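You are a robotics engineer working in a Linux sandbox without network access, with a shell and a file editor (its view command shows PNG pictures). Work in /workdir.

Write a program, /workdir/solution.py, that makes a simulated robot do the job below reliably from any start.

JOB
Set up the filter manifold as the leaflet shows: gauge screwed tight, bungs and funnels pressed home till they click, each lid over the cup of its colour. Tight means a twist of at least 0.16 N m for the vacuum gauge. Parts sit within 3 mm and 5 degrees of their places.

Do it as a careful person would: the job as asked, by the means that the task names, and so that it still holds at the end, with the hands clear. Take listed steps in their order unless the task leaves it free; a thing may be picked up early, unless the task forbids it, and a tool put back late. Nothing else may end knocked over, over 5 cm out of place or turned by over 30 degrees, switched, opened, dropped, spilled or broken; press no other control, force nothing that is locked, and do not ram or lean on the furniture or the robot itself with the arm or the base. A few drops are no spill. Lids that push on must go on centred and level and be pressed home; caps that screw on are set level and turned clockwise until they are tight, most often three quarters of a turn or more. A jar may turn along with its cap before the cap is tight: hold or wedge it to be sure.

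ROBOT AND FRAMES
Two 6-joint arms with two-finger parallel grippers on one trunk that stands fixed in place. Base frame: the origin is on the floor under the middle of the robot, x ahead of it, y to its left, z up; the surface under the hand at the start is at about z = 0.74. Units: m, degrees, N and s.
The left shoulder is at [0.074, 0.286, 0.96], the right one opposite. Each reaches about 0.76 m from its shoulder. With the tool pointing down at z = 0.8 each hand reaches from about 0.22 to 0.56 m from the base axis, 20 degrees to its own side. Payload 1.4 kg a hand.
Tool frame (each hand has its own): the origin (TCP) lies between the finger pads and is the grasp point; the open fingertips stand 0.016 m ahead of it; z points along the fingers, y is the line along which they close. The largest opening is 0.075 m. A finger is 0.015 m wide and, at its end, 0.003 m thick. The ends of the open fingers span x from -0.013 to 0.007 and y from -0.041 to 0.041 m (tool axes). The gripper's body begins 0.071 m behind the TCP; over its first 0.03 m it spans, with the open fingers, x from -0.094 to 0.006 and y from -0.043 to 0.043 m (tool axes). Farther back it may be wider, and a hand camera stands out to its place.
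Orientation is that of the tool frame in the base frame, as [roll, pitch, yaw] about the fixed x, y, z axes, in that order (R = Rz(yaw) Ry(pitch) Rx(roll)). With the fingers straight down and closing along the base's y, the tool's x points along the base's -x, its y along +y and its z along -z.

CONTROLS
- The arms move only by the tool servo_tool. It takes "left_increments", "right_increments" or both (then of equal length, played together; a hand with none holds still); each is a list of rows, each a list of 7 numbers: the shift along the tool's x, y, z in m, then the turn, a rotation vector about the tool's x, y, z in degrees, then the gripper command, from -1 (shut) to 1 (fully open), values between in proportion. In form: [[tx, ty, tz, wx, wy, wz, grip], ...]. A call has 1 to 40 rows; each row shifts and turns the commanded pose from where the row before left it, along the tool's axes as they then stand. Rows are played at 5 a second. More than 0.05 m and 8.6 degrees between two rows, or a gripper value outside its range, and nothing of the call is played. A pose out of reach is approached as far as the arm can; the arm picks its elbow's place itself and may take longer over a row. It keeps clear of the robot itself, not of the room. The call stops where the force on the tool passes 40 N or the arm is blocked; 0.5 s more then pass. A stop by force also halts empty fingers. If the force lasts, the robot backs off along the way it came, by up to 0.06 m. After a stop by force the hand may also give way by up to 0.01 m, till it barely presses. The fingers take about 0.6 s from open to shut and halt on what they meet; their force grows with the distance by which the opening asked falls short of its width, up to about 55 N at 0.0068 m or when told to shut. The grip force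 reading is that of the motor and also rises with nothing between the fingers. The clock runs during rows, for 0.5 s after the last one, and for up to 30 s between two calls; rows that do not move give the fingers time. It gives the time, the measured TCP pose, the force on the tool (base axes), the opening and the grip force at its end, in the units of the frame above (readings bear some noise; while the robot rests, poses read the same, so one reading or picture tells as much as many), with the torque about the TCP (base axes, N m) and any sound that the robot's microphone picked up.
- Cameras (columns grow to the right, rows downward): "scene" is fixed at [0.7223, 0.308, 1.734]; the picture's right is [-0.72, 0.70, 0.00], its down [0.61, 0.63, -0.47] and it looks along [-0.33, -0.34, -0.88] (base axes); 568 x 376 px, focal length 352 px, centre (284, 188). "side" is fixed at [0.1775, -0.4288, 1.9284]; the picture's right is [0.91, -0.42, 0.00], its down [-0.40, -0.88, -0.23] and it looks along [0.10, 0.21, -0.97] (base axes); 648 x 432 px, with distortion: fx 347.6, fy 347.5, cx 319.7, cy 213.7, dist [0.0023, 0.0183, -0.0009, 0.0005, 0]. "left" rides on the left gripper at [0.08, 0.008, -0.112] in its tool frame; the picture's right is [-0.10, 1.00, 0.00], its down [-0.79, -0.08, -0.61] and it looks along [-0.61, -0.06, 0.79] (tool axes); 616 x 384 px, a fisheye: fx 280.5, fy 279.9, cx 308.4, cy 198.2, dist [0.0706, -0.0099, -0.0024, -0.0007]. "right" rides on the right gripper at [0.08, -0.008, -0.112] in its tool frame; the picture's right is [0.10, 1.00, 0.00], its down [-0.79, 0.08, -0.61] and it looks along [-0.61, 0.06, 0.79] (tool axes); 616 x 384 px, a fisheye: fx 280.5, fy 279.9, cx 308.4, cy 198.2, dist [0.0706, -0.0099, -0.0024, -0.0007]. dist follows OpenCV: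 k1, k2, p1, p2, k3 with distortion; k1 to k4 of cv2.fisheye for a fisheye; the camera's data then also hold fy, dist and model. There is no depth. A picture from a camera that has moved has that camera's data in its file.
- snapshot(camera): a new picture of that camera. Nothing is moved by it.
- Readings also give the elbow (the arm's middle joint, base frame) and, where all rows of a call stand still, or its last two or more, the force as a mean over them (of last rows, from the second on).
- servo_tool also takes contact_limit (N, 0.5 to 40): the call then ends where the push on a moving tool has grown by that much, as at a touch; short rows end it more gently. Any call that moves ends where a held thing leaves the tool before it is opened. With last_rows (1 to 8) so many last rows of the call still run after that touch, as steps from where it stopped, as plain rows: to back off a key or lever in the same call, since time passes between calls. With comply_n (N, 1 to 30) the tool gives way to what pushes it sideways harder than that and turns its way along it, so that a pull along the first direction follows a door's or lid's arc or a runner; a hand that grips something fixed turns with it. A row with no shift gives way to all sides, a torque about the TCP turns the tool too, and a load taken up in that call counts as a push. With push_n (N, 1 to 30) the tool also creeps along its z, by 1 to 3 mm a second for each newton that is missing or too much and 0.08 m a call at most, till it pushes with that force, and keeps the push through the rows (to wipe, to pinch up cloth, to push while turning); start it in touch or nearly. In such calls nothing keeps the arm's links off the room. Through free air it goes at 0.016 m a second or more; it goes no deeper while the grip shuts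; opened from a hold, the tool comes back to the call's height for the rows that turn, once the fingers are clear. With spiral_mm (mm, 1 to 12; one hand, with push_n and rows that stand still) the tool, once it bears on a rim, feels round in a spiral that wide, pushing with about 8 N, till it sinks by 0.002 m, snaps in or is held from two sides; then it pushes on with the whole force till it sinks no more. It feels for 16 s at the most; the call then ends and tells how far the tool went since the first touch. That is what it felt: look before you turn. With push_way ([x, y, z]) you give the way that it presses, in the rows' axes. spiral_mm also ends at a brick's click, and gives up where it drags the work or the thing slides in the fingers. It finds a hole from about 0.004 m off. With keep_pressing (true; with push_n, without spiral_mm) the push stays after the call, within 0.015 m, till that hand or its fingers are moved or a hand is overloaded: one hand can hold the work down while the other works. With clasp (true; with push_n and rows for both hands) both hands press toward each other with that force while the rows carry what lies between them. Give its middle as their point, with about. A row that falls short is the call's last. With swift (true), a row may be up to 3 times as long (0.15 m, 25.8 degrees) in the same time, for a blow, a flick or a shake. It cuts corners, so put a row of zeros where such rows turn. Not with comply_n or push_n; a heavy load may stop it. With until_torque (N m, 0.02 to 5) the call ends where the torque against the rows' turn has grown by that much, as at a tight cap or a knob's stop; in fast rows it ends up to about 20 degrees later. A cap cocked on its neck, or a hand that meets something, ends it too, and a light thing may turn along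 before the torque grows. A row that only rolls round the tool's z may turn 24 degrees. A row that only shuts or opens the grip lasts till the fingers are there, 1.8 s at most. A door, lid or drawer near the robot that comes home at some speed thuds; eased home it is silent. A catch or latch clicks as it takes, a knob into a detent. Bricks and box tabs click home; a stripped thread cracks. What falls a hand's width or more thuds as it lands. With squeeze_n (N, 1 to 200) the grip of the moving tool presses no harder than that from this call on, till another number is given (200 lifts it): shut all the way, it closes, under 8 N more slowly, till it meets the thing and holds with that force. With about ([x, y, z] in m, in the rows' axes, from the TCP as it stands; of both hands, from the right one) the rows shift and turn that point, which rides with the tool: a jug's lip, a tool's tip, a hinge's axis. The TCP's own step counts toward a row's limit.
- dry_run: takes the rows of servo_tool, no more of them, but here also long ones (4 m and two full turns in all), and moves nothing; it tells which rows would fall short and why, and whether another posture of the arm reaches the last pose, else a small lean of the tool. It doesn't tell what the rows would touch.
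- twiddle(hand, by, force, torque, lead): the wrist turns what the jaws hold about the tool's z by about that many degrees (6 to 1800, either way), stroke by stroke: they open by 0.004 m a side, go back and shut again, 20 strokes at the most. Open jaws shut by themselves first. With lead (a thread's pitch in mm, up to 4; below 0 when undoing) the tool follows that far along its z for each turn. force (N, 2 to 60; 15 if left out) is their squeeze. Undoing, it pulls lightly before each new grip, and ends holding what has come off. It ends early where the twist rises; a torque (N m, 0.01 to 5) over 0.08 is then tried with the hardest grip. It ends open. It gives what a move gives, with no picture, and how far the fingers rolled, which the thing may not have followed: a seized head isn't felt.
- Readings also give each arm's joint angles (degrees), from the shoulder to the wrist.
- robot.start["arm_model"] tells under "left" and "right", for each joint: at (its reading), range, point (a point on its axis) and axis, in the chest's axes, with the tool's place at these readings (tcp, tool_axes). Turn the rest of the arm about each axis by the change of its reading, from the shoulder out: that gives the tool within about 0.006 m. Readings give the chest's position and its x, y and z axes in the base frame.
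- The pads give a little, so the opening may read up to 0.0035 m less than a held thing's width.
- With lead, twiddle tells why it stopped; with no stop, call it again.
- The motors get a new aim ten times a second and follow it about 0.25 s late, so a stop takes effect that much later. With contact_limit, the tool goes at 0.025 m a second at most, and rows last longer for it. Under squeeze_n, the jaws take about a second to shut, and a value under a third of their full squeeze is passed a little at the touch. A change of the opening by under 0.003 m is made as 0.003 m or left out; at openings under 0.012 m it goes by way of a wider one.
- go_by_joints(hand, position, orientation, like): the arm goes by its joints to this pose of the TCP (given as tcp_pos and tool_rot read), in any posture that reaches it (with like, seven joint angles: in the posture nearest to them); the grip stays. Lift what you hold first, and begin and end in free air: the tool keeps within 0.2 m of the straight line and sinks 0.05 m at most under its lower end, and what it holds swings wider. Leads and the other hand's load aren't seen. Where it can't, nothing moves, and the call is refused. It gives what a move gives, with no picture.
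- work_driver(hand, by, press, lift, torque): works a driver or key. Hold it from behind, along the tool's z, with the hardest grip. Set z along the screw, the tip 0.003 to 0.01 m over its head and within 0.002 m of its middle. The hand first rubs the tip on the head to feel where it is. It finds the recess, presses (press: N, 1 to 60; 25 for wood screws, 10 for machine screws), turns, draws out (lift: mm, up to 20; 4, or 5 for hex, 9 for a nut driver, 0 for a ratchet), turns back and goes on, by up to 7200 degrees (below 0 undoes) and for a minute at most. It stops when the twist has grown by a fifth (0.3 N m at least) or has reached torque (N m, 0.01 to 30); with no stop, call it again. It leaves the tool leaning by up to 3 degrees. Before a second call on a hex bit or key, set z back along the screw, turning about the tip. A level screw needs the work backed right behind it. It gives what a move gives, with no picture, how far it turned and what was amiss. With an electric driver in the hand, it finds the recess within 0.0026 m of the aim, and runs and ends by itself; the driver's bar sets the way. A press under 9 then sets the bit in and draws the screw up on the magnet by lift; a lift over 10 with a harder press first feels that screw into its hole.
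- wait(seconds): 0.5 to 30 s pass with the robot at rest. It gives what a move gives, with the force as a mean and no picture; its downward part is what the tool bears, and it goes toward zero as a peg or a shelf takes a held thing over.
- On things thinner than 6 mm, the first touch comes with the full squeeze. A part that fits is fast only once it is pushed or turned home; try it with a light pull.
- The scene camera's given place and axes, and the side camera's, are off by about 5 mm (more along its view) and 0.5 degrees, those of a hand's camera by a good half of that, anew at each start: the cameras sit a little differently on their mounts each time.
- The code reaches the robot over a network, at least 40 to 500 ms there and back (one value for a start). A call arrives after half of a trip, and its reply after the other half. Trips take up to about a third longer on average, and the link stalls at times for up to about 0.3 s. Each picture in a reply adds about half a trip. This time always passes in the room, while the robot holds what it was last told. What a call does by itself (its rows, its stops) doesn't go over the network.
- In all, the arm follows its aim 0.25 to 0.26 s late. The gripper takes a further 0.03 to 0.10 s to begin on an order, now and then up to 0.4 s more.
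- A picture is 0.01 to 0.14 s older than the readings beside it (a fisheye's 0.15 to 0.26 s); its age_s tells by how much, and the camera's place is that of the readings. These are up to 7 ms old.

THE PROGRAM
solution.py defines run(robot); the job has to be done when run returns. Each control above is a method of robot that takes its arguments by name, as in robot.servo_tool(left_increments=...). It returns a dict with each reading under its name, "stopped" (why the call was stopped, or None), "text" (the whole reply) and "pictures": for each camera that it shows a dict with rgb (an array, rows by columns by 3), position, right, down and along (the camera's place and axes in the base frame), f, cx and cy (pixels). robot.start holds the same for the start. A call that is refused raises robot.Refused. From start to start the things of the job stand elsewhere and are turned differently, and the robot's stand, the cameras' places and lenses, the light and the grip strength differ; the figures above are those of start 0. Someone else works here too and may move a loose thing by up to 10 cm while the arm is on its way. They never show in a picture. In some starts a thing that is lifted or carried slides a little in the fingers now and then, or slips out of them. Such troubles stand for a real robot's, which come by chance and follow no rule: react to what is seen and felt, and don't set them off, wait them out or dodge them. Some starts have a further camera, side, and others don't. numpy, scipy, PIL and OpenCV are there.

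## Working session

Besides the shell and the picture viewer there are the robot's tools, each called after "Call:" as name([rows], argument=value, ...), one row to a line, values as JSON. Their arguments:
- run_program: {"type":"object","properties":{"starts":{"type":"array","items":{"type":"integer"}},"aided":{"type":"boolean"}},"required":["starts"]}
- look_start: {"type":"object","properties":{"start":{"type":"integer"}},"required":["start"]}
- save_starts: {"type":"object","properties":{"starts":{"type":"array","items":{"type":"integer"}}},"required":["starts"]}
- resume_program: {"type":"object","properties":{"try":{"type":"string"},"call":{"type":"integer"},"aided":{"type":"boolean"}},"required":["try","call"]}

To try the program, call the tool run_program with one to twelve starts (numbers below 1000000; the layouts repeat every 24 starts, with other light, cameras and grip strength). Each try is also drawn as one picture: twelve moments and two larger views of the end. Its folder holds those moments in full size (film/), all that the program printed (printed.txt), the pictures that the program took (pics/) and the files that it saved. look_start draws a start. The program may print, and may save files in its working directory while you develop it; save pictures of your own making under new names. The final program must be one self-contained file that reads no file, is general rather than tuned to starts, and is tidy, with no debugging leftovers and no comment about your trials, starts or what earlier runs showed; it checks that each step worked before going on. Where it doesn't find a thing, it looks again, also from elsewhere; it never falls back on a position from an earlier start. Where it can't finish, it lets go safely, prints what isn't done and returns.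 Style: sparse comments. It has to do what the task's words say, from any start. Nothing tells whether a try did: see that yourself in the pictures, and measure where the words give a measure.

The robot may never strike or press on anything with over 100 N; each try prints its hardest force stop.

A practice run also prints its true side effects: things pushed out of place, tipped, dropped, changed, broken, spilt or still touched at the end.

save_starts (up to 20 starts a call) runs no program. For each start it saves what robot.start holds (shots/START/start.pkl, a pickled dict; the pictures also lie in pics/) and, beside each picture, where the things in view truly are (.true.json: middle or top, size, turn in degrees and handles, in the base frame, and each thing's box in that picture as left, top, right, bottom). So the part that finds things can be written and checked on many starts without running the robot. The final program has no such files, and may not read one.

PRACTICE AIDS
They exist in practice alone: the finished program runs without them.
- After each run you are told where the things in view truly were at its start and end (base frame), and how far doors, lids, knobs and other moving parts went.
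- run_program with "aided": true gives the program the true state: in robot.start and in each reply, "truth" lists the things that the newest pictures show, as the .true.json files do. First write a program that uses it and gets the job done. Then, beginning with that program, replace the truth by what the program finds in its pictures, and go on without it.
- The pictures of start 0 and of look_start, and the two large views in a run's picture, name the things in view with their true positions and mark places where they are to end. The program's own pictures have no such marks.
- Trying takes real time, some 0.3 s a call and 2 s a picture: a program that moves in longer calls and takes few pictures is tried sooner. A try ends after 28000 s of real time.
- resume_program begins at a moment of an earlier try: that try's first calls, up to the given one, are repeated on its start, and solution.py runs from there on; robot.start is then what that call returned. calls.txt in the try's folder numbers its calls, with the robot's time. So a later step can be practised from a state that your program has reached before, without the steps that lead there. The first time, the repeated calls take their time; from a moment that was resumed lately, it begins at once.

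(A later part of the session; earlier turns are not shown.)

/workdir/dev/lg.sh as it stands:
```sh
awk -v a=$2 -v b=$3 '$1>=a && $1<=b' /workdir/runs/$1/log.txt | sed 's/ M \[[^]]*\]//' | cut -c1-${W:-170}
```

```bash
cd /workdir && cat src/d_arm.py src/b_body.py
```

```text
# ---------------------------------------------------------------- arms

# How far the readings may be off: joint zeros and play (degrees), sag (degrees per m of lever),
# and the seats of the camera and of the shoulder (m, radians).
ZERO_SPREAD = np.array([0.6, 0.6, 0.6, 2.5, 2.5, 2.5])
PLAY_SPREAD = np.array([0.1, 0.05, 0.05, 0.12, 0.12, 0.12])
SAG, SAG_SPREAD = np.array([0, 0.5, 0.5, 5, 4, 0]), np.array([0, 0.8, 0.8, 2.5, 3, 0])
MOUNT_SPREAD = np.repeat([0.0003, 0.003], 3)
BASE_SPREAD = np.array([0.01, 0.007, 0.004, 0.005, 0.017, 0])
HAND_MASS_AT = np.array([-0.04, 0, -0.12])
EMPTY = 0.008


class Trouble(Exception):
    """A step did not go as planned."""


class Arm:
    """One arm; poses and joint angles are the true ones, with the readings' errors taken out."""

    def __init__(self, robot, hand):
        self.robot, self.hand = robot, hand
        self.reply = robot.start
        self.grip = 2 * self.gap / OPEN - 1
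        self.errors = np.zeros((4, 6))
        self.held = self.white = None
        self.heard = ""
        view = View(robot.snapshot(camera=hand)["pictures"][hand])
        p, R = self.read_pose()
        self.mount = (view.p - p) @ R, R.T @ view.R

    @property
    def gap(self):
        return self.reply[self.hand + "_finger_gap"]

    def read_pose(self):
        return (np.array(self.reply[self.hand + "_tcp_pos"]),
                Rotation.from_euler("xyz", self.reply[self.hand + "_tool_rot"], degrees=True).as_matrix())

    def read_joints(self):
        return ik(self.hand, *self.read_pose())[0]

    def levers(self, q):
        p, R, points, axes = chain(self.hand, q)
        return np.cross((p + R @ HAND_MASS_AT)[..., None, :] - points, axes)[..., 2]

    @property
    def zero(self):
        return ZERO_SPREAD * self.errors[0]

    def bias(self, q):
        return self.zero + (SAG + SAG_SPREAD * self.errors[1]) * self.levers(q)

    def base(self):
        shift, rotation = (BASE_SPREAD * self.errors[3]).reshape(2, 3)
        R = spin(rotation)
        return shoulder(self.hand) + shift - R @ shoulder(self.hand), R

    def chain(self, q):
        shift, B = self.base()
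        p, R, points, axes = chain(self.hand, q)
        return p @ B.T + shift, B @ R, points @ B.T + shift, axes @ B.T

    def fk(self, q):
        return self.chain(q)[:2]

    def ik(self, p, R):
        shift, B = self.base()
        return ik(self.hand, (p - shift) @ B, B.T @ R, self.zero)

    def reach(self, p, R):
        """Joint angles for a pose, with the tool leaning outward if it has to."""
        leans = spin(np.outer(np.radians(np.arange(45)), np.cross(unit(flat(p - shoulder(self.hand))), Z)))
        q, margin = self.ik(p, leans @ R)
        return q[np.argmax(np.minimum(margin, 0.8))]

    @property
    def joints(self):
        q = self.read_joints()
        return q + self.bias(q)

    @property
    def pose(self):
        return self.fk(self.joints)

    def place_view(self, view):
        """Sets the view's pose; returns its change with the arm's errors and with the view's joint play."""
        p, R, points, axes = self.chain(view.joints + self.bias(view.joints) + PLAY_SPREAD * view.play)
        shift, rotation = (MOUNT_SPREAD * self.errors[2]).reshape(2, 3)
        view.p, view.R = p + R @ (shift + spin(rotation) @ self.mount[0]), R @ spin(rotation) @ self.mount[1]
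        joint = np.radians(np.concatenate([np.cross(axes, view.p - points), axes], 1).T)
        mount = np.block([[R, -skew(view.p - p) @ R], [0 * R, R]])
        base = np.block([[np.eye(3), -skew(view.p - points[0])], [0 * R, np.eye(3)]])
        sag = joint * SAG_SPREAD * self.levers(view.joints)
        return np.hstack([joint * ZERO_SPREAD, sag, mount * MOUNT_SPREAD, base * BASE_SPREAD]), joint * PLAY_SPREAD

    def view_of(self, picture):
        view = View(picture)
        view.arm, view.joints, view.play = self, self.read_joints(), np.zeros(6)
        self.place_view(view)
        return view

    def snapshot(self):
        return self.view_of(self.robot.snapshot(camera=self.hand)["pictures"][self.hand])

    def look(self):
        view = self.snapshot()
        view.cover(Body("hand", *self.pose, shape=gripper(self.gap)))
        return view

    @property
    def load(self):
        p, R = self.pose
        return self.held.at(p + R @ self.held.p, R @ self.held.R)

    def hold(self, body):
        p, R = self.pose
        self.held = body.at((body.p - p) @ R, R.T @ body.R)

    def check_load(self, view):
        """Follows the held part if the view shows that it has slid; a disc's outline is too vague for that."""
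        if self.gap < EMPTY:
            raise Trouble(f"a {self.held.kind} has slipped out")
        load, R = self.load, self.pose[1]
        if load.kind == "disc":
            return load
        seen = locate(view, [load.tilted(R[:, 1], tilt) for tilt in (0, -9, 9)], (), 0.012, [4, 0.5, 4, 1, 3, 1], R)
        still = fit([view], [self.load], (), [0.2] * 6)
        if seen.quality > max(still + 0.15, AGREEING):
            if norm(seen.middle - load.middle) > 0.002 or angle(seen.axis, load.axis) > 2.5:
                self.hold(seen)
        return self.load

    def bringing(self, target, R, shift):
        """The tool pose, turned much like R, that puts the held part at a shift from the target."""
        R = align(R @ self.held.axis, target.axis) @ R
        return target.p + shift - R @ self.held.p, R

    def find_mount(self, views):
        """Places the camera on the hand by the outline of the open fingers."""
        fingers = Body("hand", np.zeros(3), np.eye(3), shape=gripper(OPEN))
        for view in views:
            view.p, view.R = self.mount
        slide(views, [fingers], (), grid(0.01, 0.0005) @ self.mount[1].T, solid=False)
        for _ in range(2):
            fit(views, [fingers], (), [2, 2, 2, 0.05, 0.05, 0.05], pivot=np.zeros(3), solid=False)
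        views[0].cover(fingers)
        self.mount = (self.mount[0] - fingers.p) @ fingers.R, fingers.R.T @ self.mount[1]
        for view in views:
            view.free = views[0].free
            self.place_view(view)

    def find_white(self, views):
        spots = grid(0.2, 0.01) * [1, 2, 0] + [0.45, -0.25, TABLE]
        self.white = np.median(np.concatenate([sample(v.rgb, v.project(spots[v.shows(spots)])) for v in views]), 0)

    def servo(self, rows, **options):
        """Plays the rows and tells whether the torque asked for ended them."""
        for first in range(0, len(rows), 40):
            chunk = [[*map(float, row), float(np.clip(self.grip, -1, 1))] for row in rows[first:first + 40]]
            try:
                self.reply = self.robot.servo_tool(**{self.hand + "_increments": chunk}, **options)
            except self.robot.Refused as refusal:
                raise Trouble(str(refusal)) from refusal
            self.heard += str(self.reply.get("heard") or "")
            stopped = self.reply["stopped"]
            if stopped and "torque grew" in stopped:
                return True
            if stopped:
                self.held = None if "left the tool" in stopped else self.held
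                raise Trouble(stopped)
        return False

    def set_gap(self, gap, **options):
        self.grip = 2 * gap / OPEN - 1
        self.servo(np.zeros((2, 6)), **options)

    def pressing(self, force):
        return {"push_n": force, "push_way": (-self.read_pose()[1][2]).tolist()}

    def press(self, force, seconds):
        self.servo(np.zeros((round(5 * seconds), 6)), **self.pressing(force))

    def follow(self, path, step=0.045, **options):
        """Goes through the joint angles of the path, by at most step a row."""
        knots = np.concatenate([[self.joints], path])
        fine = blend(knots, np.linspace(0, len(knots) - 1, 20 * len(knots)))
        p, R = self.fk(fine)
        twist = np.degrees(norm(rotvec(R[:-1].transpose(0, 2, 1) @ R[1:])))
        effort = np.cumsum(np.r_[0, np.maximum(norm(np.diff(p, axis=0)) / step, twist / 7.8) + 1e-9])
        q = blend(fine, np.interp(np.linspace(0, effort[-1], int(effort[-1]) + 2), effort, np.arange(len(fine))))
        p, R, _, _ = chain(self.hand, q - self.bias(q - self.bias(q)))
        rows = np.hstack([np.einsum("nji,nj->ni", R[:-1], np.diff(p, axis=0)),
                          np.degrees(rotvec(R[:-1].transpose(0, 2, 1) @ R[1:]))])
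        return self.servo(np.vstack([rows, np.zeros(6)]), **options)

    def line(self, p, R=None, step=0.02, **options):
        """Goes straight to a pose."""
        here, facing = self.pose
        shares = np.linspace(0, 1, 9)[1:, None]
        turns = spin(shares * rotvec(facing.T @ (facing if R is None else R)))
        return self.follow(list(map(self.reach, here + shares * (p - here), facing @ turns)), step, **options)

    def ease(self):
        """Rises until the hand no longer bears on anything, and tells whether it had to."""
        rises = 0
        while self.reply[self.hand + "_ft_force"][2] > (4 if rises else 7) and rises < 5:
            self.line(self.pose[0] + 0.003 * Z)
            rises += 1
        return rises > 0

    def settle(self, p, R, within=0.0008):
        """Goes to a pose in spite of the joints' friction and overshoot; tells whether it touched down early."""
        R, gain, touched = self.fk(self.reach(p, R))[1], 1.0, False
        for _ in range(7):
            here, facing = self.pose
            way, length = unit(p - here), norm(p - here)
            if norm((p - here) * [1, 1, 0.6]) < within / gain and norm(rotvec(facing.T @ R)) < 20 * within:
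                break
            self.line(here + gain * max(0.65 * length, length - 0.001) * way, R, 0.01)
            covered = (self.pose[0] - here) @ way
            if self.ease():
                p, touched = flat(p) + max(p[2], self.pose[0][2] + 0.001) * Z, True
            elif length > 0.009 and covered < 0.3 * length:
                raise Trouble("the hand is held up")
            elif covered > 1.5 * length + 0.001:
                gain *= 0.65
        return touched

    def lower(self, force, depth):
        """Sinks by at most this depth and tells whether the hand or its load came to bear on something."""
        floor, height = self.pose[0][2] - depth, np.inf
        while floor < self.pose[0][2] < height - 0.002:
            height = self.pose[0][2]
            self.press(force, 0.8)
        return self.pose[0][2] > floor


def blend(rows, at):
    return np.stack([np.interp(at, np.arange(len(rows)), column) for column in np.transpose(rows)], -1)


# ---------------------------------------------------------------- shapes

class Shape:
    """Tubes (x, inner radius, outer radius, foot, top) and convex blocks, in mm.

    Rings (x, radius, z), walls (x, then radius and z at each end) and lines are the edges that a picture shows.
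    Paints (name, x, radius, z) are rings of one colour; the name None stands for the part's own colour.
    """

    def __init__(self, tubes=(), rings=(), walls=(), blocks=(), lines=(), paints=()):
        self.tubes = np.reshape(tubes, (-1, 5)) / 1000
        self.rings = np.reshape(rings, (-1, 3)) / 1000
        self.walls = np.reshape(walls, (-1, 5)) / 1000
        hulls = [ConvexHull(np.array(block) / 1000) for block in blocks]
        self.blocks = [np.unique(hull.equations.round(6), axis=0) for hull in hulls]
        points, tangents = [np.zeros((0, 3))], [np.zeros((0, 3))]
        for a, b in np.reshape(lines, (-1, 2, 3)) / 1000:
            shares = np.linspace(0.12, 0.88, int(np.clip(norm(b - a) / 0.006, 4, 12)))[:, None]
            points.append(a + shares * (b - a))
            tangents.append(np.tile(unit(b - a), (len(shares), 1)))
        for x, r, z in self.rings:
            spokes = turn(2, np.arange(0, 360, 7.5 if r > 0.012 else 18))
            points.append([x, 0, z] + r * spokes[..., 0])
            tangents.append(spokes[..., 1])
        self.points, self.tangents = np.concatenate(points), np.concatenate(tangents)
        spokes = turn(2, np.arange(0, 360, 15))[..., 0]
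        self.paints = {name: np.concatenate([[x, 0, z] + r * spokes for n, x, r, z in paints if n == name]) / 1000
                       for name, *_ in paints}
        self.corners = np.concatenate([[x, 0, z] + r * spokes for x, _, r, *ends in self.tubes for z in ends]
                                      + [hull.points[hull.vertices] for hull in hulls])
        self.height = self.corners[:, 2].max()
        self.middle = (self.corners.min(0) + self.corners.max(0)) / 2
        self.size = norm(self.corners - self.middle).max()


def creases(*blocks):
    lines = []
    for hull in map(ConvexHull, blocks):
        lines += [hull.points[np.delete(hull.simplices[i], k)] for i, near in enumerate(hull.neighbors)
                  for k, j in enumerate(near) if i < j and hull.equations[i, :3] @ hull.equations[j, :3] < 0.99]
    return lines


def box(xs, ys, zs):
    return [(x, y, z) for x in xs for y in ys for z in zs]


def prism(xs, half_profile):
    return [(x, s * y, z) for x in xs for y, z in half_profile for s in (-1, 1)]


COLOURS = ("red", "green", "blue")
CUPS, PORT = (-130.5, -40.5, 49.5), 124.5
PLATES = [prism(xs, [(55, 1), (55, 11.5), (18, 48)]) for xs in ((-181.5, -169.5), (148.5, 160.5))]
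PIPES = [prism((-170, 149), [(5.5, 19), (13, 26.5), (13, 37.5), (5.5, 45)]), box((160, 181.5), (-5, 5), (27, 37))]
RACK = [box((-101, 101), (-16, 16), (2, 31)), box((-115, 115), (-18, 18), (0, 3))]
SHAPES = {
    "manifold": Shape(
        tubes=[(x, *tube) for x in CUPS for tube in ((15.7, 19, 46, 80), (0, 19, 46, 60))]
        + [(PORT, 0, 3.7, 40, 70), (PORT, 0, 8, 36, 58)],
        rings=[(x, r, z) for x in CUPS for r, z in ((19.1, 46.2), (19.1, 60), (19, 80), (15.7, 80))],
        walls=[(x, 19, foot, 19, top) for x in CUPS for foot, top in ((46, 60), (60, 80))],
        blocks=PLATES + PIPES, lines=creases(*PLATES),
        paints=[(colour, x, r, z) for colour, x in zip(COLOURS, CUPS) for r, z in ((19, 53), (10, 60))]),
    "rack": Shape(
        blocks=RACK, lines=creases(RACK[0]), rings=[(x, 6.5, 31) for x in (-85, 0, 85)],
        paints=[("slate", x, 10, 31) for x in (-85, -40, 40, 85)]),
    "gauge": Shape(
        tubes=[(0, 4, 10, 0, 18), (0, 0, 24, 17, 37)],
        rings=[(0, 10, 0), (0, 24, 17), (0, 24, 36.7), (0, 22, 37)],
        walls=[(0, 10, 0, 10, 17), (0, 24, 17, 24, 37)],
        paints=[("black", 0, 24, 26), ("black", 0, 18, 17), ("white", 0, 14, 37)]),
    "bung": Shape(
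        tubes=[(0, 7.5, 13.6, 0, 17), (0, 7.5, 19, 16, 28)],
        rings=[(0, 13.6, 0.5), (0, 18.9, 15.8), (0, 19, 28), (0, 7.5, 28)],
        walls=[(0, 14, 0, 14, 16), (0, 19, 16, 19, 28)],
        paints=[("brown", 0, 14, 28), ("brown", 0, 19, 22), ("brown", 0, 13.6, 8)]),
    "support": Shape(
        tubes=[(0, 0, 5.5, 0, 30), (0, 0, 12, 26, 33), (0, 0, 19, 32, 38), (0, 0, 27, 37, 49),
               (0, 21.3, 23.6, 48, 56)],
        rings=[(0, 5.2, 0), (0, 26.8, 37), (0, 27, 49), (0, 23.5, 56), (0, 21.4, 56), (0, 21.2, 51.2)],
        walls=[(0, 5.2, 0, 5.2, 22), (0, 10, 24, 26.8, 37), (0, 27, 37, 27, 49), (0, 23.5, 49, 23.5, 56)],
        paints=[("cream", 0, 14, 51), ("cream", 0, 27, 43), ("cream", 0, 19, 33)]),
    "disc": Shape(
        tubes=[(0, 0, 20, 0, 10)], rings=[(0, 20, 1), (0, 20, 9.7)], walls=[(0, 20, 0, 20, 10)],
        paints=[("speckled", 0, 7, 10), ("speckled", 0, 15, 10)]),
    "funnel": Shape(
        tubes=[(0, 25.5, 27.7, 0, 75)],
        rings=[(0, 27.5, 0), (0, 25.5, 0), (0, 27.5, 16), (0, 27.6, 75)],
        walls=[(0, 27.6, 0, 27.6, 16), (0, 27.6, 16, 27.6, 75)],
        paints=[("black", 0, 27.7, 8), ("black", 0, 25.5, 8), ("amber", 0, 27.7, 40), ("amber", 0, 27.7, 65)]),
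    "lid": Shape(
        tubes=[(0, 0, 22, 0, 9), (0, 0, 29, 7.7, 10), (0, 0, 7, 9, 17), (0, 0, 8.8, 16, 28)],
        rings=[(0, 22, 0), (0, 29, 7.7), (0, 29, 10), (0, 8.6, 16), (0, 8.6, 28)],
        walls=[(0, 22, 0, 22, 8), (0, 8.7, 16, 8.7, 28)],
        paints=[(None, 0, 25, 10), (None, 0, 14, 10), (None, 0, 16, 0)]),
}


# A finger's sections: z, least and greatest x, thickness.
FINGER = np.array([(-64, -95, 2, 19), (-45, -66, 9, 19), (-15, -32, 8.5, 7), (3, -15, 8, 4.3), (16, -3, 6, 2.5)])
FINGERTIP = np.array([0.0015, 0, 0.016])
PALM = box((-100, 7), (-56, 56), (-86, -63))


def finger_blocks(gap):
    sections = [box((low, high), (500 * gap, 500 * gap + thickness), [z]) for z, low, high, thickness in FINGER]
    return [np.vstack(part) * [1, s, 1] for s in (-1, 1) for part in (sections[:3], sections[2:])]


def gripper(gap):
    """The fingers and the palm in the tool frame."""
    lines = np.array([[(7.4, 2.2, 14), (8.2, 6.6, -14.7)], [(8.2, 6.6, -14.7), (9.1, 16.2, -40)],
                      [(-2.6, 0, 15), (-14.3, 0, 3)], [(-14.3, 0, 3), (-29.4, 0, -20)],
                      [(7.4, 0.6, 13), (7.4, 1.8, 13)]]) + [0, 500 * gap, 0]
    return Shape(blocks=finger_blocks(gap) + [PALM], lines=[lines, lines * [1, -1, 1]])


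class Body:
    """A shape at a pose; a round part's origin is the middle of its foot."""

    def __init__(self, kind, p, R, colour=None, shape=None):
        self.kind, self.p, self.R, self.colour = kind, np.array(p, float), np.array(R, float), colour
        self.shape = shape or SHAPES[kind]
        self.quality = 0.0

    def at(self, p, R=None):
        return Body(self.kind, p, self.R if R is None else R, self.colour, self.shape)

    def tilted(self, axis, degrees):
        body = self.at(self.p)
        body.move(0, spin(axis * np.radians(degrees)), self.middle)
        return body

    @property
    def axis(self):
        return self.R[:, 2]

    @property
    def middle(self):
        return self.p + self.R @ self.shape.middle

    @property
    def top(self):
        return self.p + self.axis * self.shape.height

    @property
    def corners(self):
        return self.p + self.shape.corners @ self.R.T

    def move(self, shift, rotation=np.eye(3), pivot=0.0):
        self.p, self.R = rotation @ (self.p - pivot) + pivot + shift, rotation @ self.R

    def edges(self, eye):
        shape, eye = self.shape, (eye - self.p) @ self.R
        points, tangents = [shape.points], [shape.tangents]
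        for x, lower, foot, upper, top in shape.walls:
            away, flare = flat(eye - x * X), (upper - lower) / (top - foot)
            grazing = (lower + flare * (eye[2] - foot)) / norm(away)
            if abs(grazing) < 0.95:
                count = int(np.clip(np.hypot(top - foot, upper - lower) / 0.0025, 4, 12))
                rises = (top - foot) * np.linspace(0.15, 0.85, count)[:, None]
                for spoke in turn(2, heading(away) + np.degrees(np.arccos(grazing)) * np.array([-1, 1]))[..., 0]:
                    points.append([x, 0, foot] + lower * spoke + rises * (Z + flare * spoke))
                    tangents.append(np.tile(unit(Z + flare * spoke), (count, 1)))
        return np.concatenate(points) @ self.R.T + self.p, np.concatenate(tangents) @ self.R.T

    def hides(self, points, eye, grow):
        """Which points the body, grown by some margin, hides from the eye."""
        start = (points - self.p) @ self.R
        way = (eye - points) @ self.R
        way[np.abs(way) < 1e-9] = 1e-9
        hidden = np.zeros(len(points), bool)
        if not np.any(norm(np.cross(self.shape.middle - start, unit(way))) < self.shape.size + 0.002):
            return hidden
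        for x, inner, outer, foot, top in self.shape.tubes:
            ends = (np.array([[foot - grow], [top + grow]]) - start[:, 2]) / way[:, 2]
            first, last = np.maximum(ends.min(0), 0), np.minimum(ends.max(0), 1)
            s, w = start[:, :2] - [x, 0], way[:, :2]
            nearest = np.clip(-np.sum(s * w, 1) / np.sum(w * w, 1), first, last)
            radii = norm(s + np.array([nearest, first, last])[..., None] * w)
            hidden |= (first < last) & (radii[0] < outer + grow) & (radii.max(0) > inner - grow)
        for planes in self.shape.blocks:
            rate = way @ planes[:, :3].T + 1e-12
            cross = (grow - start @ planes[:, :3].T - planes[:, 3]) / rate
            hidden |= np.where(rate < 0, cross, 0).max(1) < np.where(rate > 0, cross, 1).min(1)
        return hidden

    def distance(self, points):
        local = (points - self.p) @ self.R
        least = np.full(local.shape[:-1], np.inf)
        for x, inner, outer, foot, top in self.shape.tubes:
            r = np.hypot(local[..., 0] - x, local[..., 1])
            side = np.maximum(r - outer, inner - r) if inner else r - outer
            end = np.maximum(foot - local[..., 2], local[..., 2] - top)
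            outside = np.hypot(np.maximum(side, 0), np.maximum(end, 0))
            least = np.minimum(least, outside + np.minimum(np.maximum(side, end), 0))
        for planes in self.shape.blocks:
            least = np.minimum(least, np.max(local @ planes[:, :3].T + planes[:, 3], -1))
        return least


TRUNK = Body("trunk", np.zeros(3), np.eye(3), shape=Shape(
    blocks=[box((-200, 172), (-440, 440), (798, 880)), box((-200, 110), (-360, 360), (0, 1020))]))
```

```bash
cd /workdir && cat src/f_detect.py; cat dev/hook.py; cat dev/rec.py; cat build.sh; cat dev/mkr.sh
```

```text
# ---------------------------------------------------------------- finding things

CELL = 0.004
BENCH = np.stack(np.meshgrid(np.arange(0.1, 0.9, CELL), np.arange(-1.0, 0.5, CELL), [TABLE]), -1)[:, :, 0]
IN_REACH = np.minimum(*(norm(flat(BENCH - shoulder(hand))) for hand in SIDE)) < 0.8
KIT = {("gauge", None): 1, ("bung", None): 3, ("support", None): 3, ("disc", None): 3, ("funnel", None): 3,
       **{("lid", colour): 1 for colour in COLOURS}}
# The paint that gives each kind away, with that paint's height and radius.
LOOKS = {"gauge": ("dial", 0.032, 0.024), "bung": ("brown", 0.02, 0.018), "support": ("cream", 0.04, 0.024),
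         "disc": ("speckled", 0.009, 0.018), "funnel": ("amber", 0.035, 0.028), "lid": (None, 0.012, 0.026),
         "rack": ("slate", 0.025, 0.06)}
# The tilts at which each kind can rest, and how readily each is believed.
RESTS = {"gauge": {0: 1, 180: 0.9, 51: 0.9, 90: 0.8}, "bung": {0: 1, 180: 0.95, 71: 0.9, 90: 0.9},
         "support": {0: 1, 58: 0.9, 180: 0.8, 90: 0.7}, "disc": {0: 1, 90: 0.65},
         "funnel": {90: 1, 0: 1, 180: 0.9}, "lid": {0: 1, 138: 0.9, 180: 0.85}}
# In the leaflet's order: the height of each part's foot when it is home, when it has surely entered,
# and when it first meets its seat (mm).
SEATS = {"gauge": (58, 63.5, 70), "bung": (64, 73, 80), "support": (68, 83, 92), "disc": (119, 127, 124),
         "funnel": (116.5, 120.5, 124), "lid": (184, 187.7, 191.5)}
PLACES = [(kind, index) for kind in SEATS for index in range(1 if kind == "gauge" else 3)]


def without(bodies, *left_out):
    return [body for body in bodies if body not in left_out]


def around(bodies, point, reach):
    return [body for body in bodies if norm(body.middle - point) < body.shape.size + reach]


def visible(view, points, covers):
    seen = view.shows(points)
    for cover in covers:
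        seen[seen] = ~cover.hides(points[seen], view.p, -0.0004)
    return seen


def best_views(views, body, others, count):
    """The nearest views that show most of a body."""
    worth = np.array([visible(view, body.corners[::5], others).mean() ** 2 / norm(view.p - body.middle)
                      for view in views])
    return [views[i] for i in np.argsort(-worth)[:count] if worth[i] > 0.4 * worth.max()]


def paint_map(views, paint, height, radius):
    """For each cell of the bench, how much of this paint the views show round it at that height."""
    points = BENCH + height * Z
    total, weight = np.zeros((2, *BENCH.shape[:2]), np.float32)
    for view in views:
        steepness = (view.p[2] - points[..., 2]) / norm(points - view.p) - 0.3
        window = np.ix_(*(np.nonzero(np.any(steepness > 0, axis))[0] for axis in (1, 0)))
        share = view.shows(points[window]) * np.maximum(steepness[window], 0) ** 3
        total[window] += share * view.painted(paint, points[window])
        weight[window] += share
    inner, outer = (cv2.GaussianBlur(total / (weight + 0.001), (0, 0), k * radius / CELL) for k in (0.65, 1.6))
    return (inner - 1.2 * outer) * IN_REACH * weight / (weight + 0.02)


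def peaks(values, count):
    tops = np.argwhere((values == cv2.dilate(values, np.ones((9, 9), np.uint8))) & (values > 0.03))
    return [BENCH[i, j] for i, j in sorted(tops, key=lambda top: -values[tuple(top)])[:count]]


def resting(kind, spot, tilt=0, yaw=0, colour=None):
    """A body on the table with its middle over the spot."""
    shape, R = SHAPES[kind], turn(2, yaw) @ turn(1, tilt)
    return Body(kind, flat(spot - R @ shape.middle) + (TABLE - np.min(shape.corners @ R[2])) * Z, R, colour)


def leaning(body):
    return [body] + [body.tilted(axis, 13) for axis in turn(2, np.arange(0, 360, 60))[..., 0]]


def paint_share(views, body, others):
    shares = []
    for paint, points in body.shape.paints.items():
        points = body.p + points @ body.R.T
        hits = [hit for view in views
                for hit in view.painted(paint or body.colour, points[visible(view, points, [body, *others])])]
        if len(hits) > 3:
            shares.append(np.mean(hits))
    return np.sqrt(np.mean(shares) * np.min(shares)) if shares else 0.0


def rate(views, body, others):
    """How sure it is that the body is there, from 0 to 1."""
    edges = slide(views, [body], others, np.zeros((1, 3)))
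    shown = max((len(o.points) / o.possible for o in outlines(views, [body], others)), default=0)
    return edges * min(1.0, 0.1 + 1.2 * paint_share(views, body, others)) * min(1.0, shown / 0.8)


def likeliest(views, guesses, others, reach, spread=ON_TABLE):
    """The guess that, once fitted, agrees best with the views."""
    for body in guesses:
        body.quality = slide(views[:2], [body], others, grid(reach, max(0.002, reach / 13)))
        body.quality *= 0.1 + paint_share(views[:2], body, others)
    guesses = sorted(guesses, key=lambda body: -body.quality)[:3]
    for body in guesses:
        fit(views, [body], others, spread)
        body.quality = rate(views, body, others)
    return max(guesses, key=lambda body: body.quality)


def identify(views, kind, spot, colour, others, tilts, spread):
    """The likeliest pose of a part near the spot, among these tilts."""
    others = around(others, spot, 0.2)
    views, best = best_views(views, resting(kind, spot), others, 3), None
    for tilt in tilts:
        belief = RESTS[kind][tilt]
        guesses = [resting(kind, spot, tilt, yaw, colour) for yaw in range(0, 360, 15 if tilt % 180 else 360)]
        body = likeliest(views, guesses, others, 0.012 + 0.45 * SHAPES[kind].size, spread)
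        body.quality *= belief
        if best is None or body.quality > best.quality:
            best = body
        if best.quality > 0.55:
            break
    return best


def clashes(body, others):
    return any(norm(body.middle - other.middle) < 0.027 or other.distance(body.middle) < 0.004
               or other.distance(body.corners).min() < -0.009 for other in others)


def detect(views, kind, colour, others, count, tilts, spread=ON_TABLE):
    paint, height, radius = LOOKS[kind]
    spots = [spot for spot in peaks(paint_map(views, paint or colour, height, radius), 40)
             if all(body.distance(spot + height * Z) > 0 and norm(flat(body.middle - spot)) > 0.02 for body in others)]
    return [identify(views, kind, spot, colour, others, tilts, spread) for spot in spots[:count]]


def find_manifold(views):
    red, green, blue = (peaks(paint_map(views, colour, 0.058, 0.018), 8) for colour in COLOURS)
    guesses = [Body("manifold", spot - CUPS[1] / 1000 * unit(way), turn(2, heading(way) + slack))
               for spot in green for way in [b - spot for b in blue] + [spot - r for r in red]
               if abs(norm(way) - 0.09) < 0.025 for slack in (-6, -3, 0, 3, 6)]
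    guesses = [likeliest(best_views(views, body, (), 4), [body], (), 0.016) for body in guesses]
    return max((body for body in guesses if body.quality > 0.7 * LIKELY), key=lambda body: body.quality, default=None)


def find_rack(views, others):
    spots = [spot for spot in peaks(paint_map(views, *LOOKS["rack"]), 12)
             if all(other.distance(spot) > 0.04 for other in others)][:5]
    racks = [likeliest(best_views(views, resting("rack", spot), others, 4),
                       [resting("rack", spot, 0, yaw) for yaw in range(0, 180, 6)], others, 0.03) for spot in spots]
    return sorted((rack for rack in racks if rack.quality > 0.7 * LIKELY), key=lambda rack: -rack.quality)[:1]


def find_obstacles(landmarks):
    """The leaflet as a wedge, and a post under each other high landmark."""
    marks = landmarks[(landmarks[:, 2] > TABLE + 0.062) & (norm(flat(landmarks)) < 1.2)]
    trios = marks[np.random.default_rng(0).integers(len(marks), size=(200, 3))]
    normals = unit(np.cross(trios[:, 1] - trios[:, 0], trios[:, 2] - trios[:, 0]))
    level = (np.abs(np.einsum("kni,ki->kn", marks - trios[:, :1], normals)) < 0.008) & (norm(normals) > 0.5)[:, None]
    sheet = marks[level[level.sum(1).argmax()]]
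    middle = sheet.mean(0)
    normal = np.linalg.svd(sheet - middle)[2][2]
    along = unit(np.cross(normal, Z))
    up = np.cross(along, normal) / np.cross(along, normal)[2]
    spans = np.sort((sheet - middle) @ along)
    spans = max(np.split(spans, np.nonzero(np.diff(spans) > 0.12)[0] + 1), key=len)
    face = np.array([middle + s * along + (z - middle[2]) * up
                     for s in (spans.min() - 0.025, spans.max() + 0.025) for z in (TABLE, sheet[:, 2].max() + 0.02)])
    wedge = Shape(blocks=[1000 * np.vstack([face, flat(face + 0.2 * up) + TABLE * Z])])
    leaflet = Body("leaflet", np.zeros(3), np.eye(3), shape=wedge)
    posts = marks[(leaflet.distance(marks) > 0.12) & (marks[:, 2] > TABLE + 0.095)]
    return [leaflet] + [Body("post", top, np.eye(3), shape=POST) for top in posts]


POST = Shape(tubes=[(0, 0, 35, -300, 20)])


class Bench:
    """What is known of the things on the bench."""

    def __init__(self, views, landmarks, manifold):
        self.fixed = find_obstacles(landmarks)
        self.manifold, self.astray = manifold, False
        self.loose, self.doubted, self.seated, self.done = [], [], [], []
        self.fixed += find_rack(views, self.bodies)
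        self.find_missing(views)
        self.area = ConvexHull([body.middle[:2] for body in self.loose] + list(self.manifold.corners[:, :2]))

    @property
    def assembly(self):
        return [self.manifold] + [self.slot(*place) for place in self.seated]

    @property
    def bodies(self):
        return self.fixed + self.assembly + self.loose

    def slot(self, kind, index):
        """A part of this kind at its place."""
        spot = np.array([PORT if kind == "gauge" else CUPS[index], 0, SEATS[kind][0]]) / 1000
        colour = COLOURS[index] if kind == "lid" else None
        return Body(kind, self.manifold.p + self.manifold.R @ spot, self.manifold.R, colour)

    def open_places(self, kind):
        return [place for place in PLACES if place[0] == kind and place not in self.seated]

    def missing(self):
        known = [(body.kind, body.colour) for body in self.bodies]
        return {name: count - known.count(name) for name, count in KIT.items() if known.count(name) < count}

    def find_missing(self, views, faintest=LIKELY):
        """Adds what the views show of the missing parts: first in their usual poses, then in any."""
        for usual, least in ((True, CERTAIN), (False, faintest)):
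            found = []
            for (kind, colour), count in self.missing().items():
                tilts = list(RESTS[kind])[:1 if usual else None]
                found += detect(views, kind, colour, self.bodies, count + (7 if kind == "gauge" else 3), tilts)
            for body in sorted(found, key=lambda body: -body.quality):
                if body.quality > least and (body.kind, body.colour) in self.missing():
                    taken = self.bodies + [other for other in self.doubted if other.kind == body.kind]
                    self.loose += [] if clashes(body, taken) else [body]

    def forget(self, part):
        """Counts a part as missing; if it was never certain, the next search passes over its spot."""
        self.loose.remove(part)
        self.doubted += [part] if 0 < part.quality < CERTAIN else []

    def refit(self, view, part):
        """A loose part as the view shows it."""
        others = [TRUNK, *around(without(self.bodies, part), part.middle, 0.2)]
        tilt = 0 if part.corners[:, 2].min() < TABLE + 0.015 else 3
        return locate(view, [part], others, 0.015, [5, 5, 3, tilt, tilt, 10])

    def shown(self, view, part):
        """The share of a part's outline that the view should show."""
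        outline = Outline(view, [part], [TRUNK, *without(self.bodies, part)])
        return len(outline.points) / outline.possible

    def review(self, view):
        """Forgets the loose parts that the view should show but doesn't, and returns them."""
        gone = [part for part in around(self.loose, view.p, 0.3)
                if self.shown(view, part) > 0.9 and self.refit(view, part).quality < AGREEING]
        self.loose = without(self.loose, *gone)
        return gone

    def find_again(self, views):
        """Looks for what has gone missing, on the table and at the places that are due next."""
        manifold = self.astray and find_manifold(views)
        if manifold:
            self.manifold, self.astray = manifold, False
        self.find_missing(views)
        due = self.open_places(next(kind for kind, index in PLACES if (kind, index) not in self.done))
        for place in [] if self.astray else due:
            slot, others = self.slot(*place), self.neighbours(place)
            if (slot.kind, slot.colour) in self.missing() and norm(views[-1].p - slot.middle) < 0.35:
                part = locate(views[-1], leaning(slot), others, 0.02, [5, 5, 5, 4, 4, 0])
                if part.quality > CERTAIN and rate(views[-1:], part, others) > LIKELY:
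                    self.seated.append(place)

    def sight(self, view, place, covers):
        """A part at its place, as the view shows the manifold and what sits on it."""
        slot, manifold = self.slot(*place), self.manifold.at(self.manifold.p)
        parts = {other: self.slot(*other) for other in without(self.seated, place) if other[0] != "disc"}
        covers = covers + self.loose + [self.slot(*other) for other in without(self.seated, *parts)]
        whole = [manifold, *parts.values()]
        quality = fit([view], whole, covers, [3, 3, 2, 0.15, 0.15, 0.7], pivot=slot.p,
                      shifts=across(view, slot.p, 0.016, DEPTHS))
        self.astray = quality < AGREEING
        if self.astray:
            raise Trouble("the manifold is not where it was")
        slot.move(manifold.p - self.manifold.p, manifold.R @ self.manifold.R.T, self.manifold.p)
        if quality > 0.6 and len(Outline(view, [manifold], covers + whole[1:]).points) > 100:
            self.manifold = manifold.at(flat(manifold.p) + TABLE * Z, turn(2, heading(manifold.R[:, 0])))
        # Supports sit in their bungs with some play.
        stack = [parts[other] for other in parts if other[1] == place[1] and other[0] in ("support", "funnel")]
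        if stack:
            seat = (slot.p - stack[0].p) @ stack[0].R
            if fit([view], stack, covers + without(whole, *stack), [1, 1, 0.3, 0.7, 0.7, 0], pivot=slot.p) > AGREEING:
                slot.p = stack[0].p + stack[0].R @ seat
        slot.quality = quality
        return slot

    def neighbours(self, place):
        return self.fixed + self.loose + [self.manifold] + [self.slot(*other) for other in without(self.seated, place)]

    def clear_of(self, place):
        """All bodies except a part that sits askew at this place."""
        return without(self.bodies, *around(self.loose, self.slot(*place).middle, 0))

    def inspect(self, view, place):
        """What the view shows at a place: the part or None, how it ought to sit, and whether it does."""
        slot, others = self.sight(view, place, []), self.neighbours(place)
        if slot.kind == "disc":
            share = paint_share([view], slot, others)
            return slot if share > 0.3 else None, slot, share > 0.88
        part = locate(view, [slot], others, 0.012, [3, 3, 3, 3, 3, 0])
        if part.quality < 0.6:
            part = locate(view, leaning(slot), others, 0.015, [5, 5, 5, 4, 4, 0])
        if part.quality < CERTAIN:
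            return None, slot, False
        off = part.middle - slot.middle
        aside = norm(np.cross(off, unit(slot.middle - view.p)))
        return part, slot, aside < 0.0035 and norm(off) < 0.011 and angle(part.axis, slot.axis) < 8

    def reopen(self, place, part):
        """Counts a place as empty again, and a part that sits askew there as loose."""
        self.seated, self.done = without(self.seated, place), without(self.done, place)
        self.loose += [part] if part else []
        raise Trouble(f"a {place[0]} " + ("sits askew" if part else "is not at its place"))


# dev hooks
import traceback, os
cv2.setNumThreads(1)
RB=None; JOB=None
def mm(x): return ' '.join('%.1f'%(1e3*k) for k in np.ravel(x))
def L(*a): log('%d %.0f'%(RB.n,RB.last['time']),*a)
def tr(kind,p):
    T=[t for t in RB.truth or [] if kind in t['name'] and (kind=='lid' or 'lid' not in t['name'])]
    t=min(T,key=lambda t:norm(t['centre']-p),default=None)
    return t if t and (kind=='manifold' or norm(t['centre']-p)<.04) else None
def rel(b):
    """true minus believed place of b, relative to the manifold, in the frame along/across the view"""
    t,m,M=tr(b.kind,b.middle),tr('manifold',b.p),JOB.bench.manifold
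    if not(t and m): return ''
    e=M.R@(turn(2,m['yaw']).T@np.subtract(t['centre'],m['centre'])-(b.middle-M.middle)@M.R); p,R=JOB.arm.pose
    return 'ERR '+mm(e@turn(2,heading(b.p-p-R@JOB.arm.mount[0])))+' tilt %s'%t['tilt']
def show(view,bodies,tag):
    im=cv2.resize(view.rgb[...,::-1],None,fx=2,fy=2,interpolation=cv2.INTER_CUBIC)
    for b in bodies:
        for u in Outline(view,[b],without(bodies,b)).pixels: cv2.circle(im,tuple(((u*2+.5)*16).round().astype(int).tolist()),14,(255,0,255),-1,cv2.LINE_AA,4)
    cv2.imwrite('fit_%03d_%s.jpg'%(RB.n,tag),im[20:660,300:940][::-1,::-1])
def wrap(cls,name,before=None,after=None):
    f=getattr(cls,name)
    def g(*a,**k):
        s=before(*a,**k) if before else None
        r=f(*a,**k)
        if after: after(r,s,*a,**k)
        return r
    setattr(cls,name,g)
def state(a): p,R=a.pose; return 'p %s F %s M %s gap %.1f %s'%(mm(p),a.reply[a.hand+'_ft_force'],a.reply[a.hand+'_moment'],a.gap*1e3,a.reply.get('heard') or '')
def desc(b): return '%s %s at %s tilt %.0f'%(b.colour or '',b.kind,mm(b.middle),angle(b.axis,Z))
def hd(s,c): a,w,p,R=s.hold(c); q=a.ik(p,R)[0]; return 'pitch %.0f roll %.0f cost %.1f'%(angle(R[:,2],-Z),q[5],s.costs.flat[c])
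def a_choose(c,s,j,costs):
    if getattr(j,'pend',None): a,b,place=j.pend; j.pend=None; b_carry(j,a,b,place,c)
wrap(Job,'choose',None,a_choose)
def b_carry(j,a,b,place,c): L('CARRY',a.hold(c)[0].hand,desc(a.body),hd(a,c),'->',place or desc(b.body),hd(b,c),'grip',GRIPS[a.body.kind][c%a.costs.shape[1]//60],'cpu %.0f'%_time.process_time())
wrap(Job,'carry',lambda j,a,b,place=None:setattr(j,'pend',(a,b,place)))
wrap(Job,'drag',lambda j,b,*a:(L('DRAG',desc(b),mm(a[-1])),setattr(RB,'task',(RB.n,b.kind,b.middle,None))))
wrap(Job,'withdraw',lambda j:j.arm.held is None and L('  withdraw',state(j.arm)))
wrap(Trouble,'__init__',lambda s,m:L('TROUBLE',m,state(JOB.arm)))
wrap(Job,'survey',None,lambda r,s,j:(L('SURVEY',r.missing(),'q %.2f'%r.manifold.quality,[b.kind for b in r.fixed]),pickle.dump(([(a.errors,a.mount,a.white) for a in j.arms]),open('cal.pkl','wb'))))
wrap(Job,'search',lambda j:(L('SEARCH',j.bench.missing()),list(j.bench.loose))[1],lambda r,s,j:L(' found',*[desc(b) for b in without(j.bench.loose,*s)],j.bench.missing()))
wrap(Bench,'refit',None,lambda r,s,B,w,b:((sys._getframe(2).f_code.co_name=='find' or r.quality<.4) and L('  refit',b.kind,mm(r.middle-b.middle),'q %.2f'%r.quality),r.quality<.4 and show(w,[r],'refit')))
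def rel2(b,sl,pl):
    t,m,M=tr(b.kind,b.middle),tr('manifold',b.p),JOB.bench.manifold
    if m: RB.tm=m
    m=RB.__dict__.get('tm')
    if not(t and m): return ''
    e=M.R@(turn(2,m['yaw']).T@np.subtract(t['centre'],m['centre'])-(JOB.bench.slot(*pl).middle-M.middle)@M.R)-(b.middle-sl.middle); p,R=JOB.arm.pose
    return 'ERR '+mm(e@turn(2,heading(b.p-p-R@JOB.arm.mount[0])))+' tilt %s'%t['tilt']
def a_sight(r,s,B,w,pl,cov):
    RB.slot=r
    if cov: L('  sight',mm(r.p-s),'q %.2f'%r.quality,rel2(cov[0],r,pl)); show(w,[b.at(b.p+r.p-B.slot(*pl).p) for b in B.assembly]+cov,'sight')
wrap(Bench,'sight',lambda B,w,pl,c:B.slot(*pl).p,a_sight)
wrap(Arm,'check_load',lambda a,w:a.load,lambda r,s,a,w:norm(r.p-s.p)>1e-6 and L('  SLID',mm((r.middle-s.middle)@a.pose[1]),'turn %.1f'%angle(r.axis,s.axis)))
wrap(Arm,'press',None,lambda r,s,a,f,t:L('  press',f,state(a),'above '+mm(a.load.p[2]-RB.slot.p[2]) if a.held and 'slot' in RB.__dict__ else ''))
wrap(Arm,'settle',lambda *a:RB.n,lambda r,s,a,p,R,w=.0008:norm((a.pose[0]-p)*[1,1,.6])>w and L('  settle',RB.n-s,'left',mm(a.pose[0]-p)))
wrap(Job,'grasp',None,lambda r,s,j,*a:L('  shut',state(j.arm)))
def a_servo(r,s,a,rows,**k):
    if 'until_torque' in k: L('  stroke',r,'q6 %.0f'%a.joints[5],state(a))
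    if 'reach' in a.reply['text']: L('  REACH',[l for l in a.reply['text'].splitlines() if 'reach' in l][0][-110:],a.read_joints().round())
    if a.reply.get('heard') and 'push_n' not in k: L('  HEARD',a.reply['heard'])
wrap(Arm,'servo',None,a_servo)
def a_inspect(r,s,B,w,pl):
    b,sl,ok=r; b=b or sl.at(sl.p); L(' INSPECT' if sys._getframe(2).f_code.co_name=='secure' else '  inspect',pl,ok,mm((b.middle-sl.middle)@turn(2,heading(b.p-w.p))),'tilt %.1f q %.2f'%(angle(b.axis,Z),b.quality),'true',rel2(sl,sl,pl)); show(w,[b],'inspect')
wrap(Bench,'inspect',None,a_inspect)
import sys
LOOKS_F=open('looks.pkl','wb')
def a_look(w,s,a):
    B=JOB.bench; d=lambda b:b and (b.kind,b.p.copy(),b.R.copy(),b.colour)
    pickle.dump(dict(n=RB.n,by=sys._getframe(2).f_code.co_name,hand=a.hand,pose=a.pose,gap=a.gap,held=d(a.held),manifold=d(B.manifold),loose=[d(b) for b in B.loose],seated=list(B.seated),done=list(B.done),task=getattr(RB,'__dict__').get('task')),LOOKS_F); LOOKS_F.flush()
wrap(Arm,'look',None,a_look)
wrap(Job,'carry',lambda j,a,b,place=None:setattr(RB,'task',(RB.n,a.body.kind,a.body.middle,place)))
wrap(Job,'secure',lambda j,place:setattr(RB,'task',(RB.n,place[0],None,place)))
wrap(Job,'survey',None,lambda r,s,j:pickle.dump(([(b.kind,b.p,b.R,b.shape.__dict__) for b in r.fixed],r.area),open('fixed.pkl','wb')))
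RUN=run
def run(robot):
    global RB
    RB=Rec(robot); wrap(Job,'__init__',lambda j,r:globals().update(JOB=j))
    try: RUN(RB); L('DONE cpu %.0f'%_time.process_time(),JOB.undone())
    except Exception: L('FAILED',traceback.format_exc()); print('failed')


import pickle, time as _time
LOG=open('log.txt','w'); v=np.array
np.set_printoptions(precision=4,suppress=True,linewidth=200)
def log(*a): print(*a,file=LOG,flush=True)
class Rec:
    def __init__(s,robot): s.r=robot;s.Refused=robot.Refused;s.start=s.last=robot.start;s.n=0;s.f=open('calls.pkl','wb');s.truth=robot.start.get('truth');s.put('start',{},robot.start)
    def put(s,n,k,r):
        r=dict(r); r['pictures']={c:{a:b for a,b in p.items() if a!='rgb'} for c,p in (r.get('pictures') or {}).items()}
        pickle.dump((n,k,r),s.f); s.f.flush()
    def __getattr__(s,n):
        def f(**k):
            s.n+=1
            r=getattr(s.r,n)(**k)
            if 'time' in r: s.last=r
            if n=='snapshot': s.truth=r.get('truth')
            s.put(n,k,r)
            return r
        return f
cd /workdir; cat src/*.py dev/rec.py dev/hook.py $1 > solution.py; python dev/names.py solution.py
# mkr.sh RUN call until_done
cat /workdir/dev/resume.py > /workdir/dev/r1.py
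cat >> /workdir/dev/r1.py <<F
def run(robot):
    j=resumed(robot,'$1',$2); j.begun={k for k,i in j.bench.done}
    for _ in range(${4:-8}):
        try: j.step(j.undone()[0][0])
        except Trouble:
            j.setbacks+=1
            with contextlib.suppress(Trouble): j.let_go()
        if len(j.bench.done)>=$3: break
    L('DONE',j.undone())
F
sh /workdir/build.sh dev/r1.py
```

```bash
cd /workdir/dev && W=190 sh lg.sh 029_start93 200 330 | head -120
```

```text
201 349   refit support -4.3 0.0 -1.1 q 0.60
204 352   refit support -0.6 0.2 2.0 q 0.64
207 356   settle 3 left -0.5 -0.2 -1.5
208 356   refit support -2.6 2.5 3.0 q 0.57
211 358   refit support 3.0 -3.0 2.1 q 0.55
212 361   shut p 594.9 -726.4 797.8 F [-3.8, 3.8, 0.1] gap 52.8 
216 368   sight 0.9 -0.7 2.5 q 0.89 ERR 2.3 0.6 0.3 tilt 0
218 370   sight 1.2 -1.2 1.7 q 0.84 ERR 2.3 0.2 0.2 tilt 1
223 376   press 3.5 p 482.8 -111.8 887.2 F [-1.5, -0.5, 2.8] gap 52.7  above 21.7
224 377   press 3.5 p 483.6 -110.5 886.6 F [-2.1, -0.8, 3.3] gap 52.7  above 21.1
226 378   SLID 2.3 -0.3 -4.9 turn 4.6
226 378   sight 1.8 -1.2 2.5 q 0.90 ERR 5.1 -0.0 -1.6 tilt 8
233 386   press 3.5 p 489.4 -108.4 887.4 F [-1.6, -1.5, 4.6] gap 52.7  above 22.6
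234 387   press 3.5 p 491.1 -107.5 887.4 F [-3.0, -2.3, 3.7] gap 52.7  above 22.6
236 389   SLID -0.5 0.1 -1.1 turn 2.6
236 389   sight -0.4 1.5 1.9 q 0.89 ERR 4.4 0.2 -1.4 tilt 10
241 394   press 3.5 p 482.7 -110.8 882.8 F [-2.9, -1.2, 3.8] gap 52.7  above 19.7
242 396   press 3.5 p 483.8 -110.6 882.5 F [-1.5, -0.6, 4.1] gap 52.7  above 19.4
244 397   SLID 1.5 0.1 1.8 turn 10.9
244 397   sight -0.3 1.3 1.8 q 0.88 ERR 1.7 -0.3 1.3 tilt 11
247 401   press 3.5 p 478.1 -111.5 882.5 F [-2.2, -2.1, 3.9] gap 52.7  above 18.1
248 403   press 3.5 p 479.8 -109.9 882.2 F [-2.8, -1.7, 4.2] gap 52.7  above 17.9
250 404   SLID -1.5 0.3 1.1 turn 4.4
250 404   sight 0.5 0.9 0.4 q 0.84 ERR -1.3 -0.0 1.3 tilt 5
255 410   press 3.5 p 478.5 -116.2 882.1 F [-1.9, 0.1, 4.3] gap 52.7  above 20.9
256 411   press 3.5 p 480.1 -114.8 881.6 F [-1.3, -0.2, 3.2] gap 52.7  above 20.7
258 412   SLID 0.2 -0.1 -1.4 turn 6.8
258 412   sight 0.2 2.1 0.4 q 0.89 ERR -1.6 -0.6 1.9 tilt 9
260 415   press 3.5 p 478.5 -112.1 879.7 F [-0.9, -0.3, 3.9] gap 52.6  above 20.0
261 417   press 3.5 p 481.2 -111.4 878.7 F [-3.1, -1.5, 3.4] gap 52.6  above 19.3
263 418   SLID 0.7 -0.0 -1.8 turn 7.3
263 418   sight 0.9 1.2 -1.2 q 0.81 ERR -2.5 -0.1 1.5 tilt 7
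270 425   settle 7 left 0.4 0.4 1.9
271 426   REACH s far as the arm can: row 2 (row 2: joint 4 at its end (1 is at the shoulder); short by 0.0 m and 0.0 degrees) [ 25.  25. 154. -88.  92.   4.]
271 426   press 3.5 p 470.2 -119.0 883.4 F [-1.9, 0.1, 2.8] gap 52.6  above 26.3
272 427   REACH s far as the arm can: row 1 (row 1: joint 4 at its end (1 is at the shoulder); short by 0.0 m and 0.0 degrees) [ 25.  26. 154. -88.  92.   4.]
272 427   press 3.5 p 471.2 -118.4 883.5 F [-2.2, -0.6, 1.9] gap 52.6  above 26.4
272 427 TROUBLE a support would not go in p 471.2 -118.4 883.5 F [-2.2, -0.6, 1.9] gap 52.6 
285 446   settle 9 left -0.2 0.3 40.3
286 447   press 2.5 p 591.9 -722.6 831.3 F [-3.9, 2.0, 1.8] gap 52.6  above -25.6
287 448   press 2.5 p 593.4 -723.5 830.8 F [-1.4, 1.5, 6.2] gap 52.6  above -25.8
289 451   withdraw p 591.7 -725.1 895.4 F [3.4, -2.3, -3.1] gap 66.6 
291 454 CARRY right  support at 603.5 -733.9 768.0 tilt 0 pitch 48 roll 6 cost 0.7 -> ('support', 0) pitch 48 roll 1 cost 0.9 grip (54, 35, 7, 0, 0) cpu 56
293 456   refit support 2.2 -13.6 4.8 q 0.22
293 456 TROUBLE a support is not where it was p 599.3 -730.4 865.0 F [-5.5, 3.9, 0.8] gap 67.6 
293 456   withdraw p 599.3 -730.4 865.0 F [-5.5, 3.9, 0.8] gap 67.6 
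295 460 SEARCH {('support', None): 1}
299 463  found  support at 649.4 -791.1 759.5 tilt 58 {}
299 463 CARRY right  support at 600.9 -482.8 759.5 tilt 58 pitch 20 roll -18 cost 0.1 ->  support at 280.0 -148.0 759.5 tilt 58 pitch 20 roll -22 cost 0.1 grip (54, 35, 7, 0, 0) cpu 77
301 485   refit support 0.2 -5.5 3.8 q 0.70
303 488   refit support 0.4 -0.9 3.1 q 0.72
310 495   settle 7 left -1.7 0.8 -2.5
311 495   refit support 0.3 1.7 3.5 q 0.65
312 497   shut p 612.7 -488.9 778.4 F [-7.0, 2.1, 0.4] gap 52.7 
319 508   press 2.5 p 287.2 -135.8 779.5 F [0.2, -0.3, 0.7] gap 52.7  above -57.5
320 510   press 2.5 p 287.2 -136.2 775.9 F [-0.2, 1.2, 1.1] gap 52.7  above -61.1
321 511   press 2.5 p 287.7 -135.9 775.8 F [1.2, 1.1, -2.4] gap 52.7  above -61.1
323 514 CARRY right  support at 281.0 -147.3 759.5 tilt 58 pitch 28 roll -14 cost 0.2 -> ('support', 0) pitch 30 roll 1 cost 0.2 grip (54, 35, 7, 0, 0) cpu 83
325 520   refit support -0.4 2.5 0.7 q 0.66
327 523   refit support 0.3 0.2 0.4 q 0.62
329 524   refit support -0.2 0.2 1.1 q 0.56
330 526   shut p 290.1 -129.1 775.1 F [1.5, -0.2, 0.9] gap 52.8 
```

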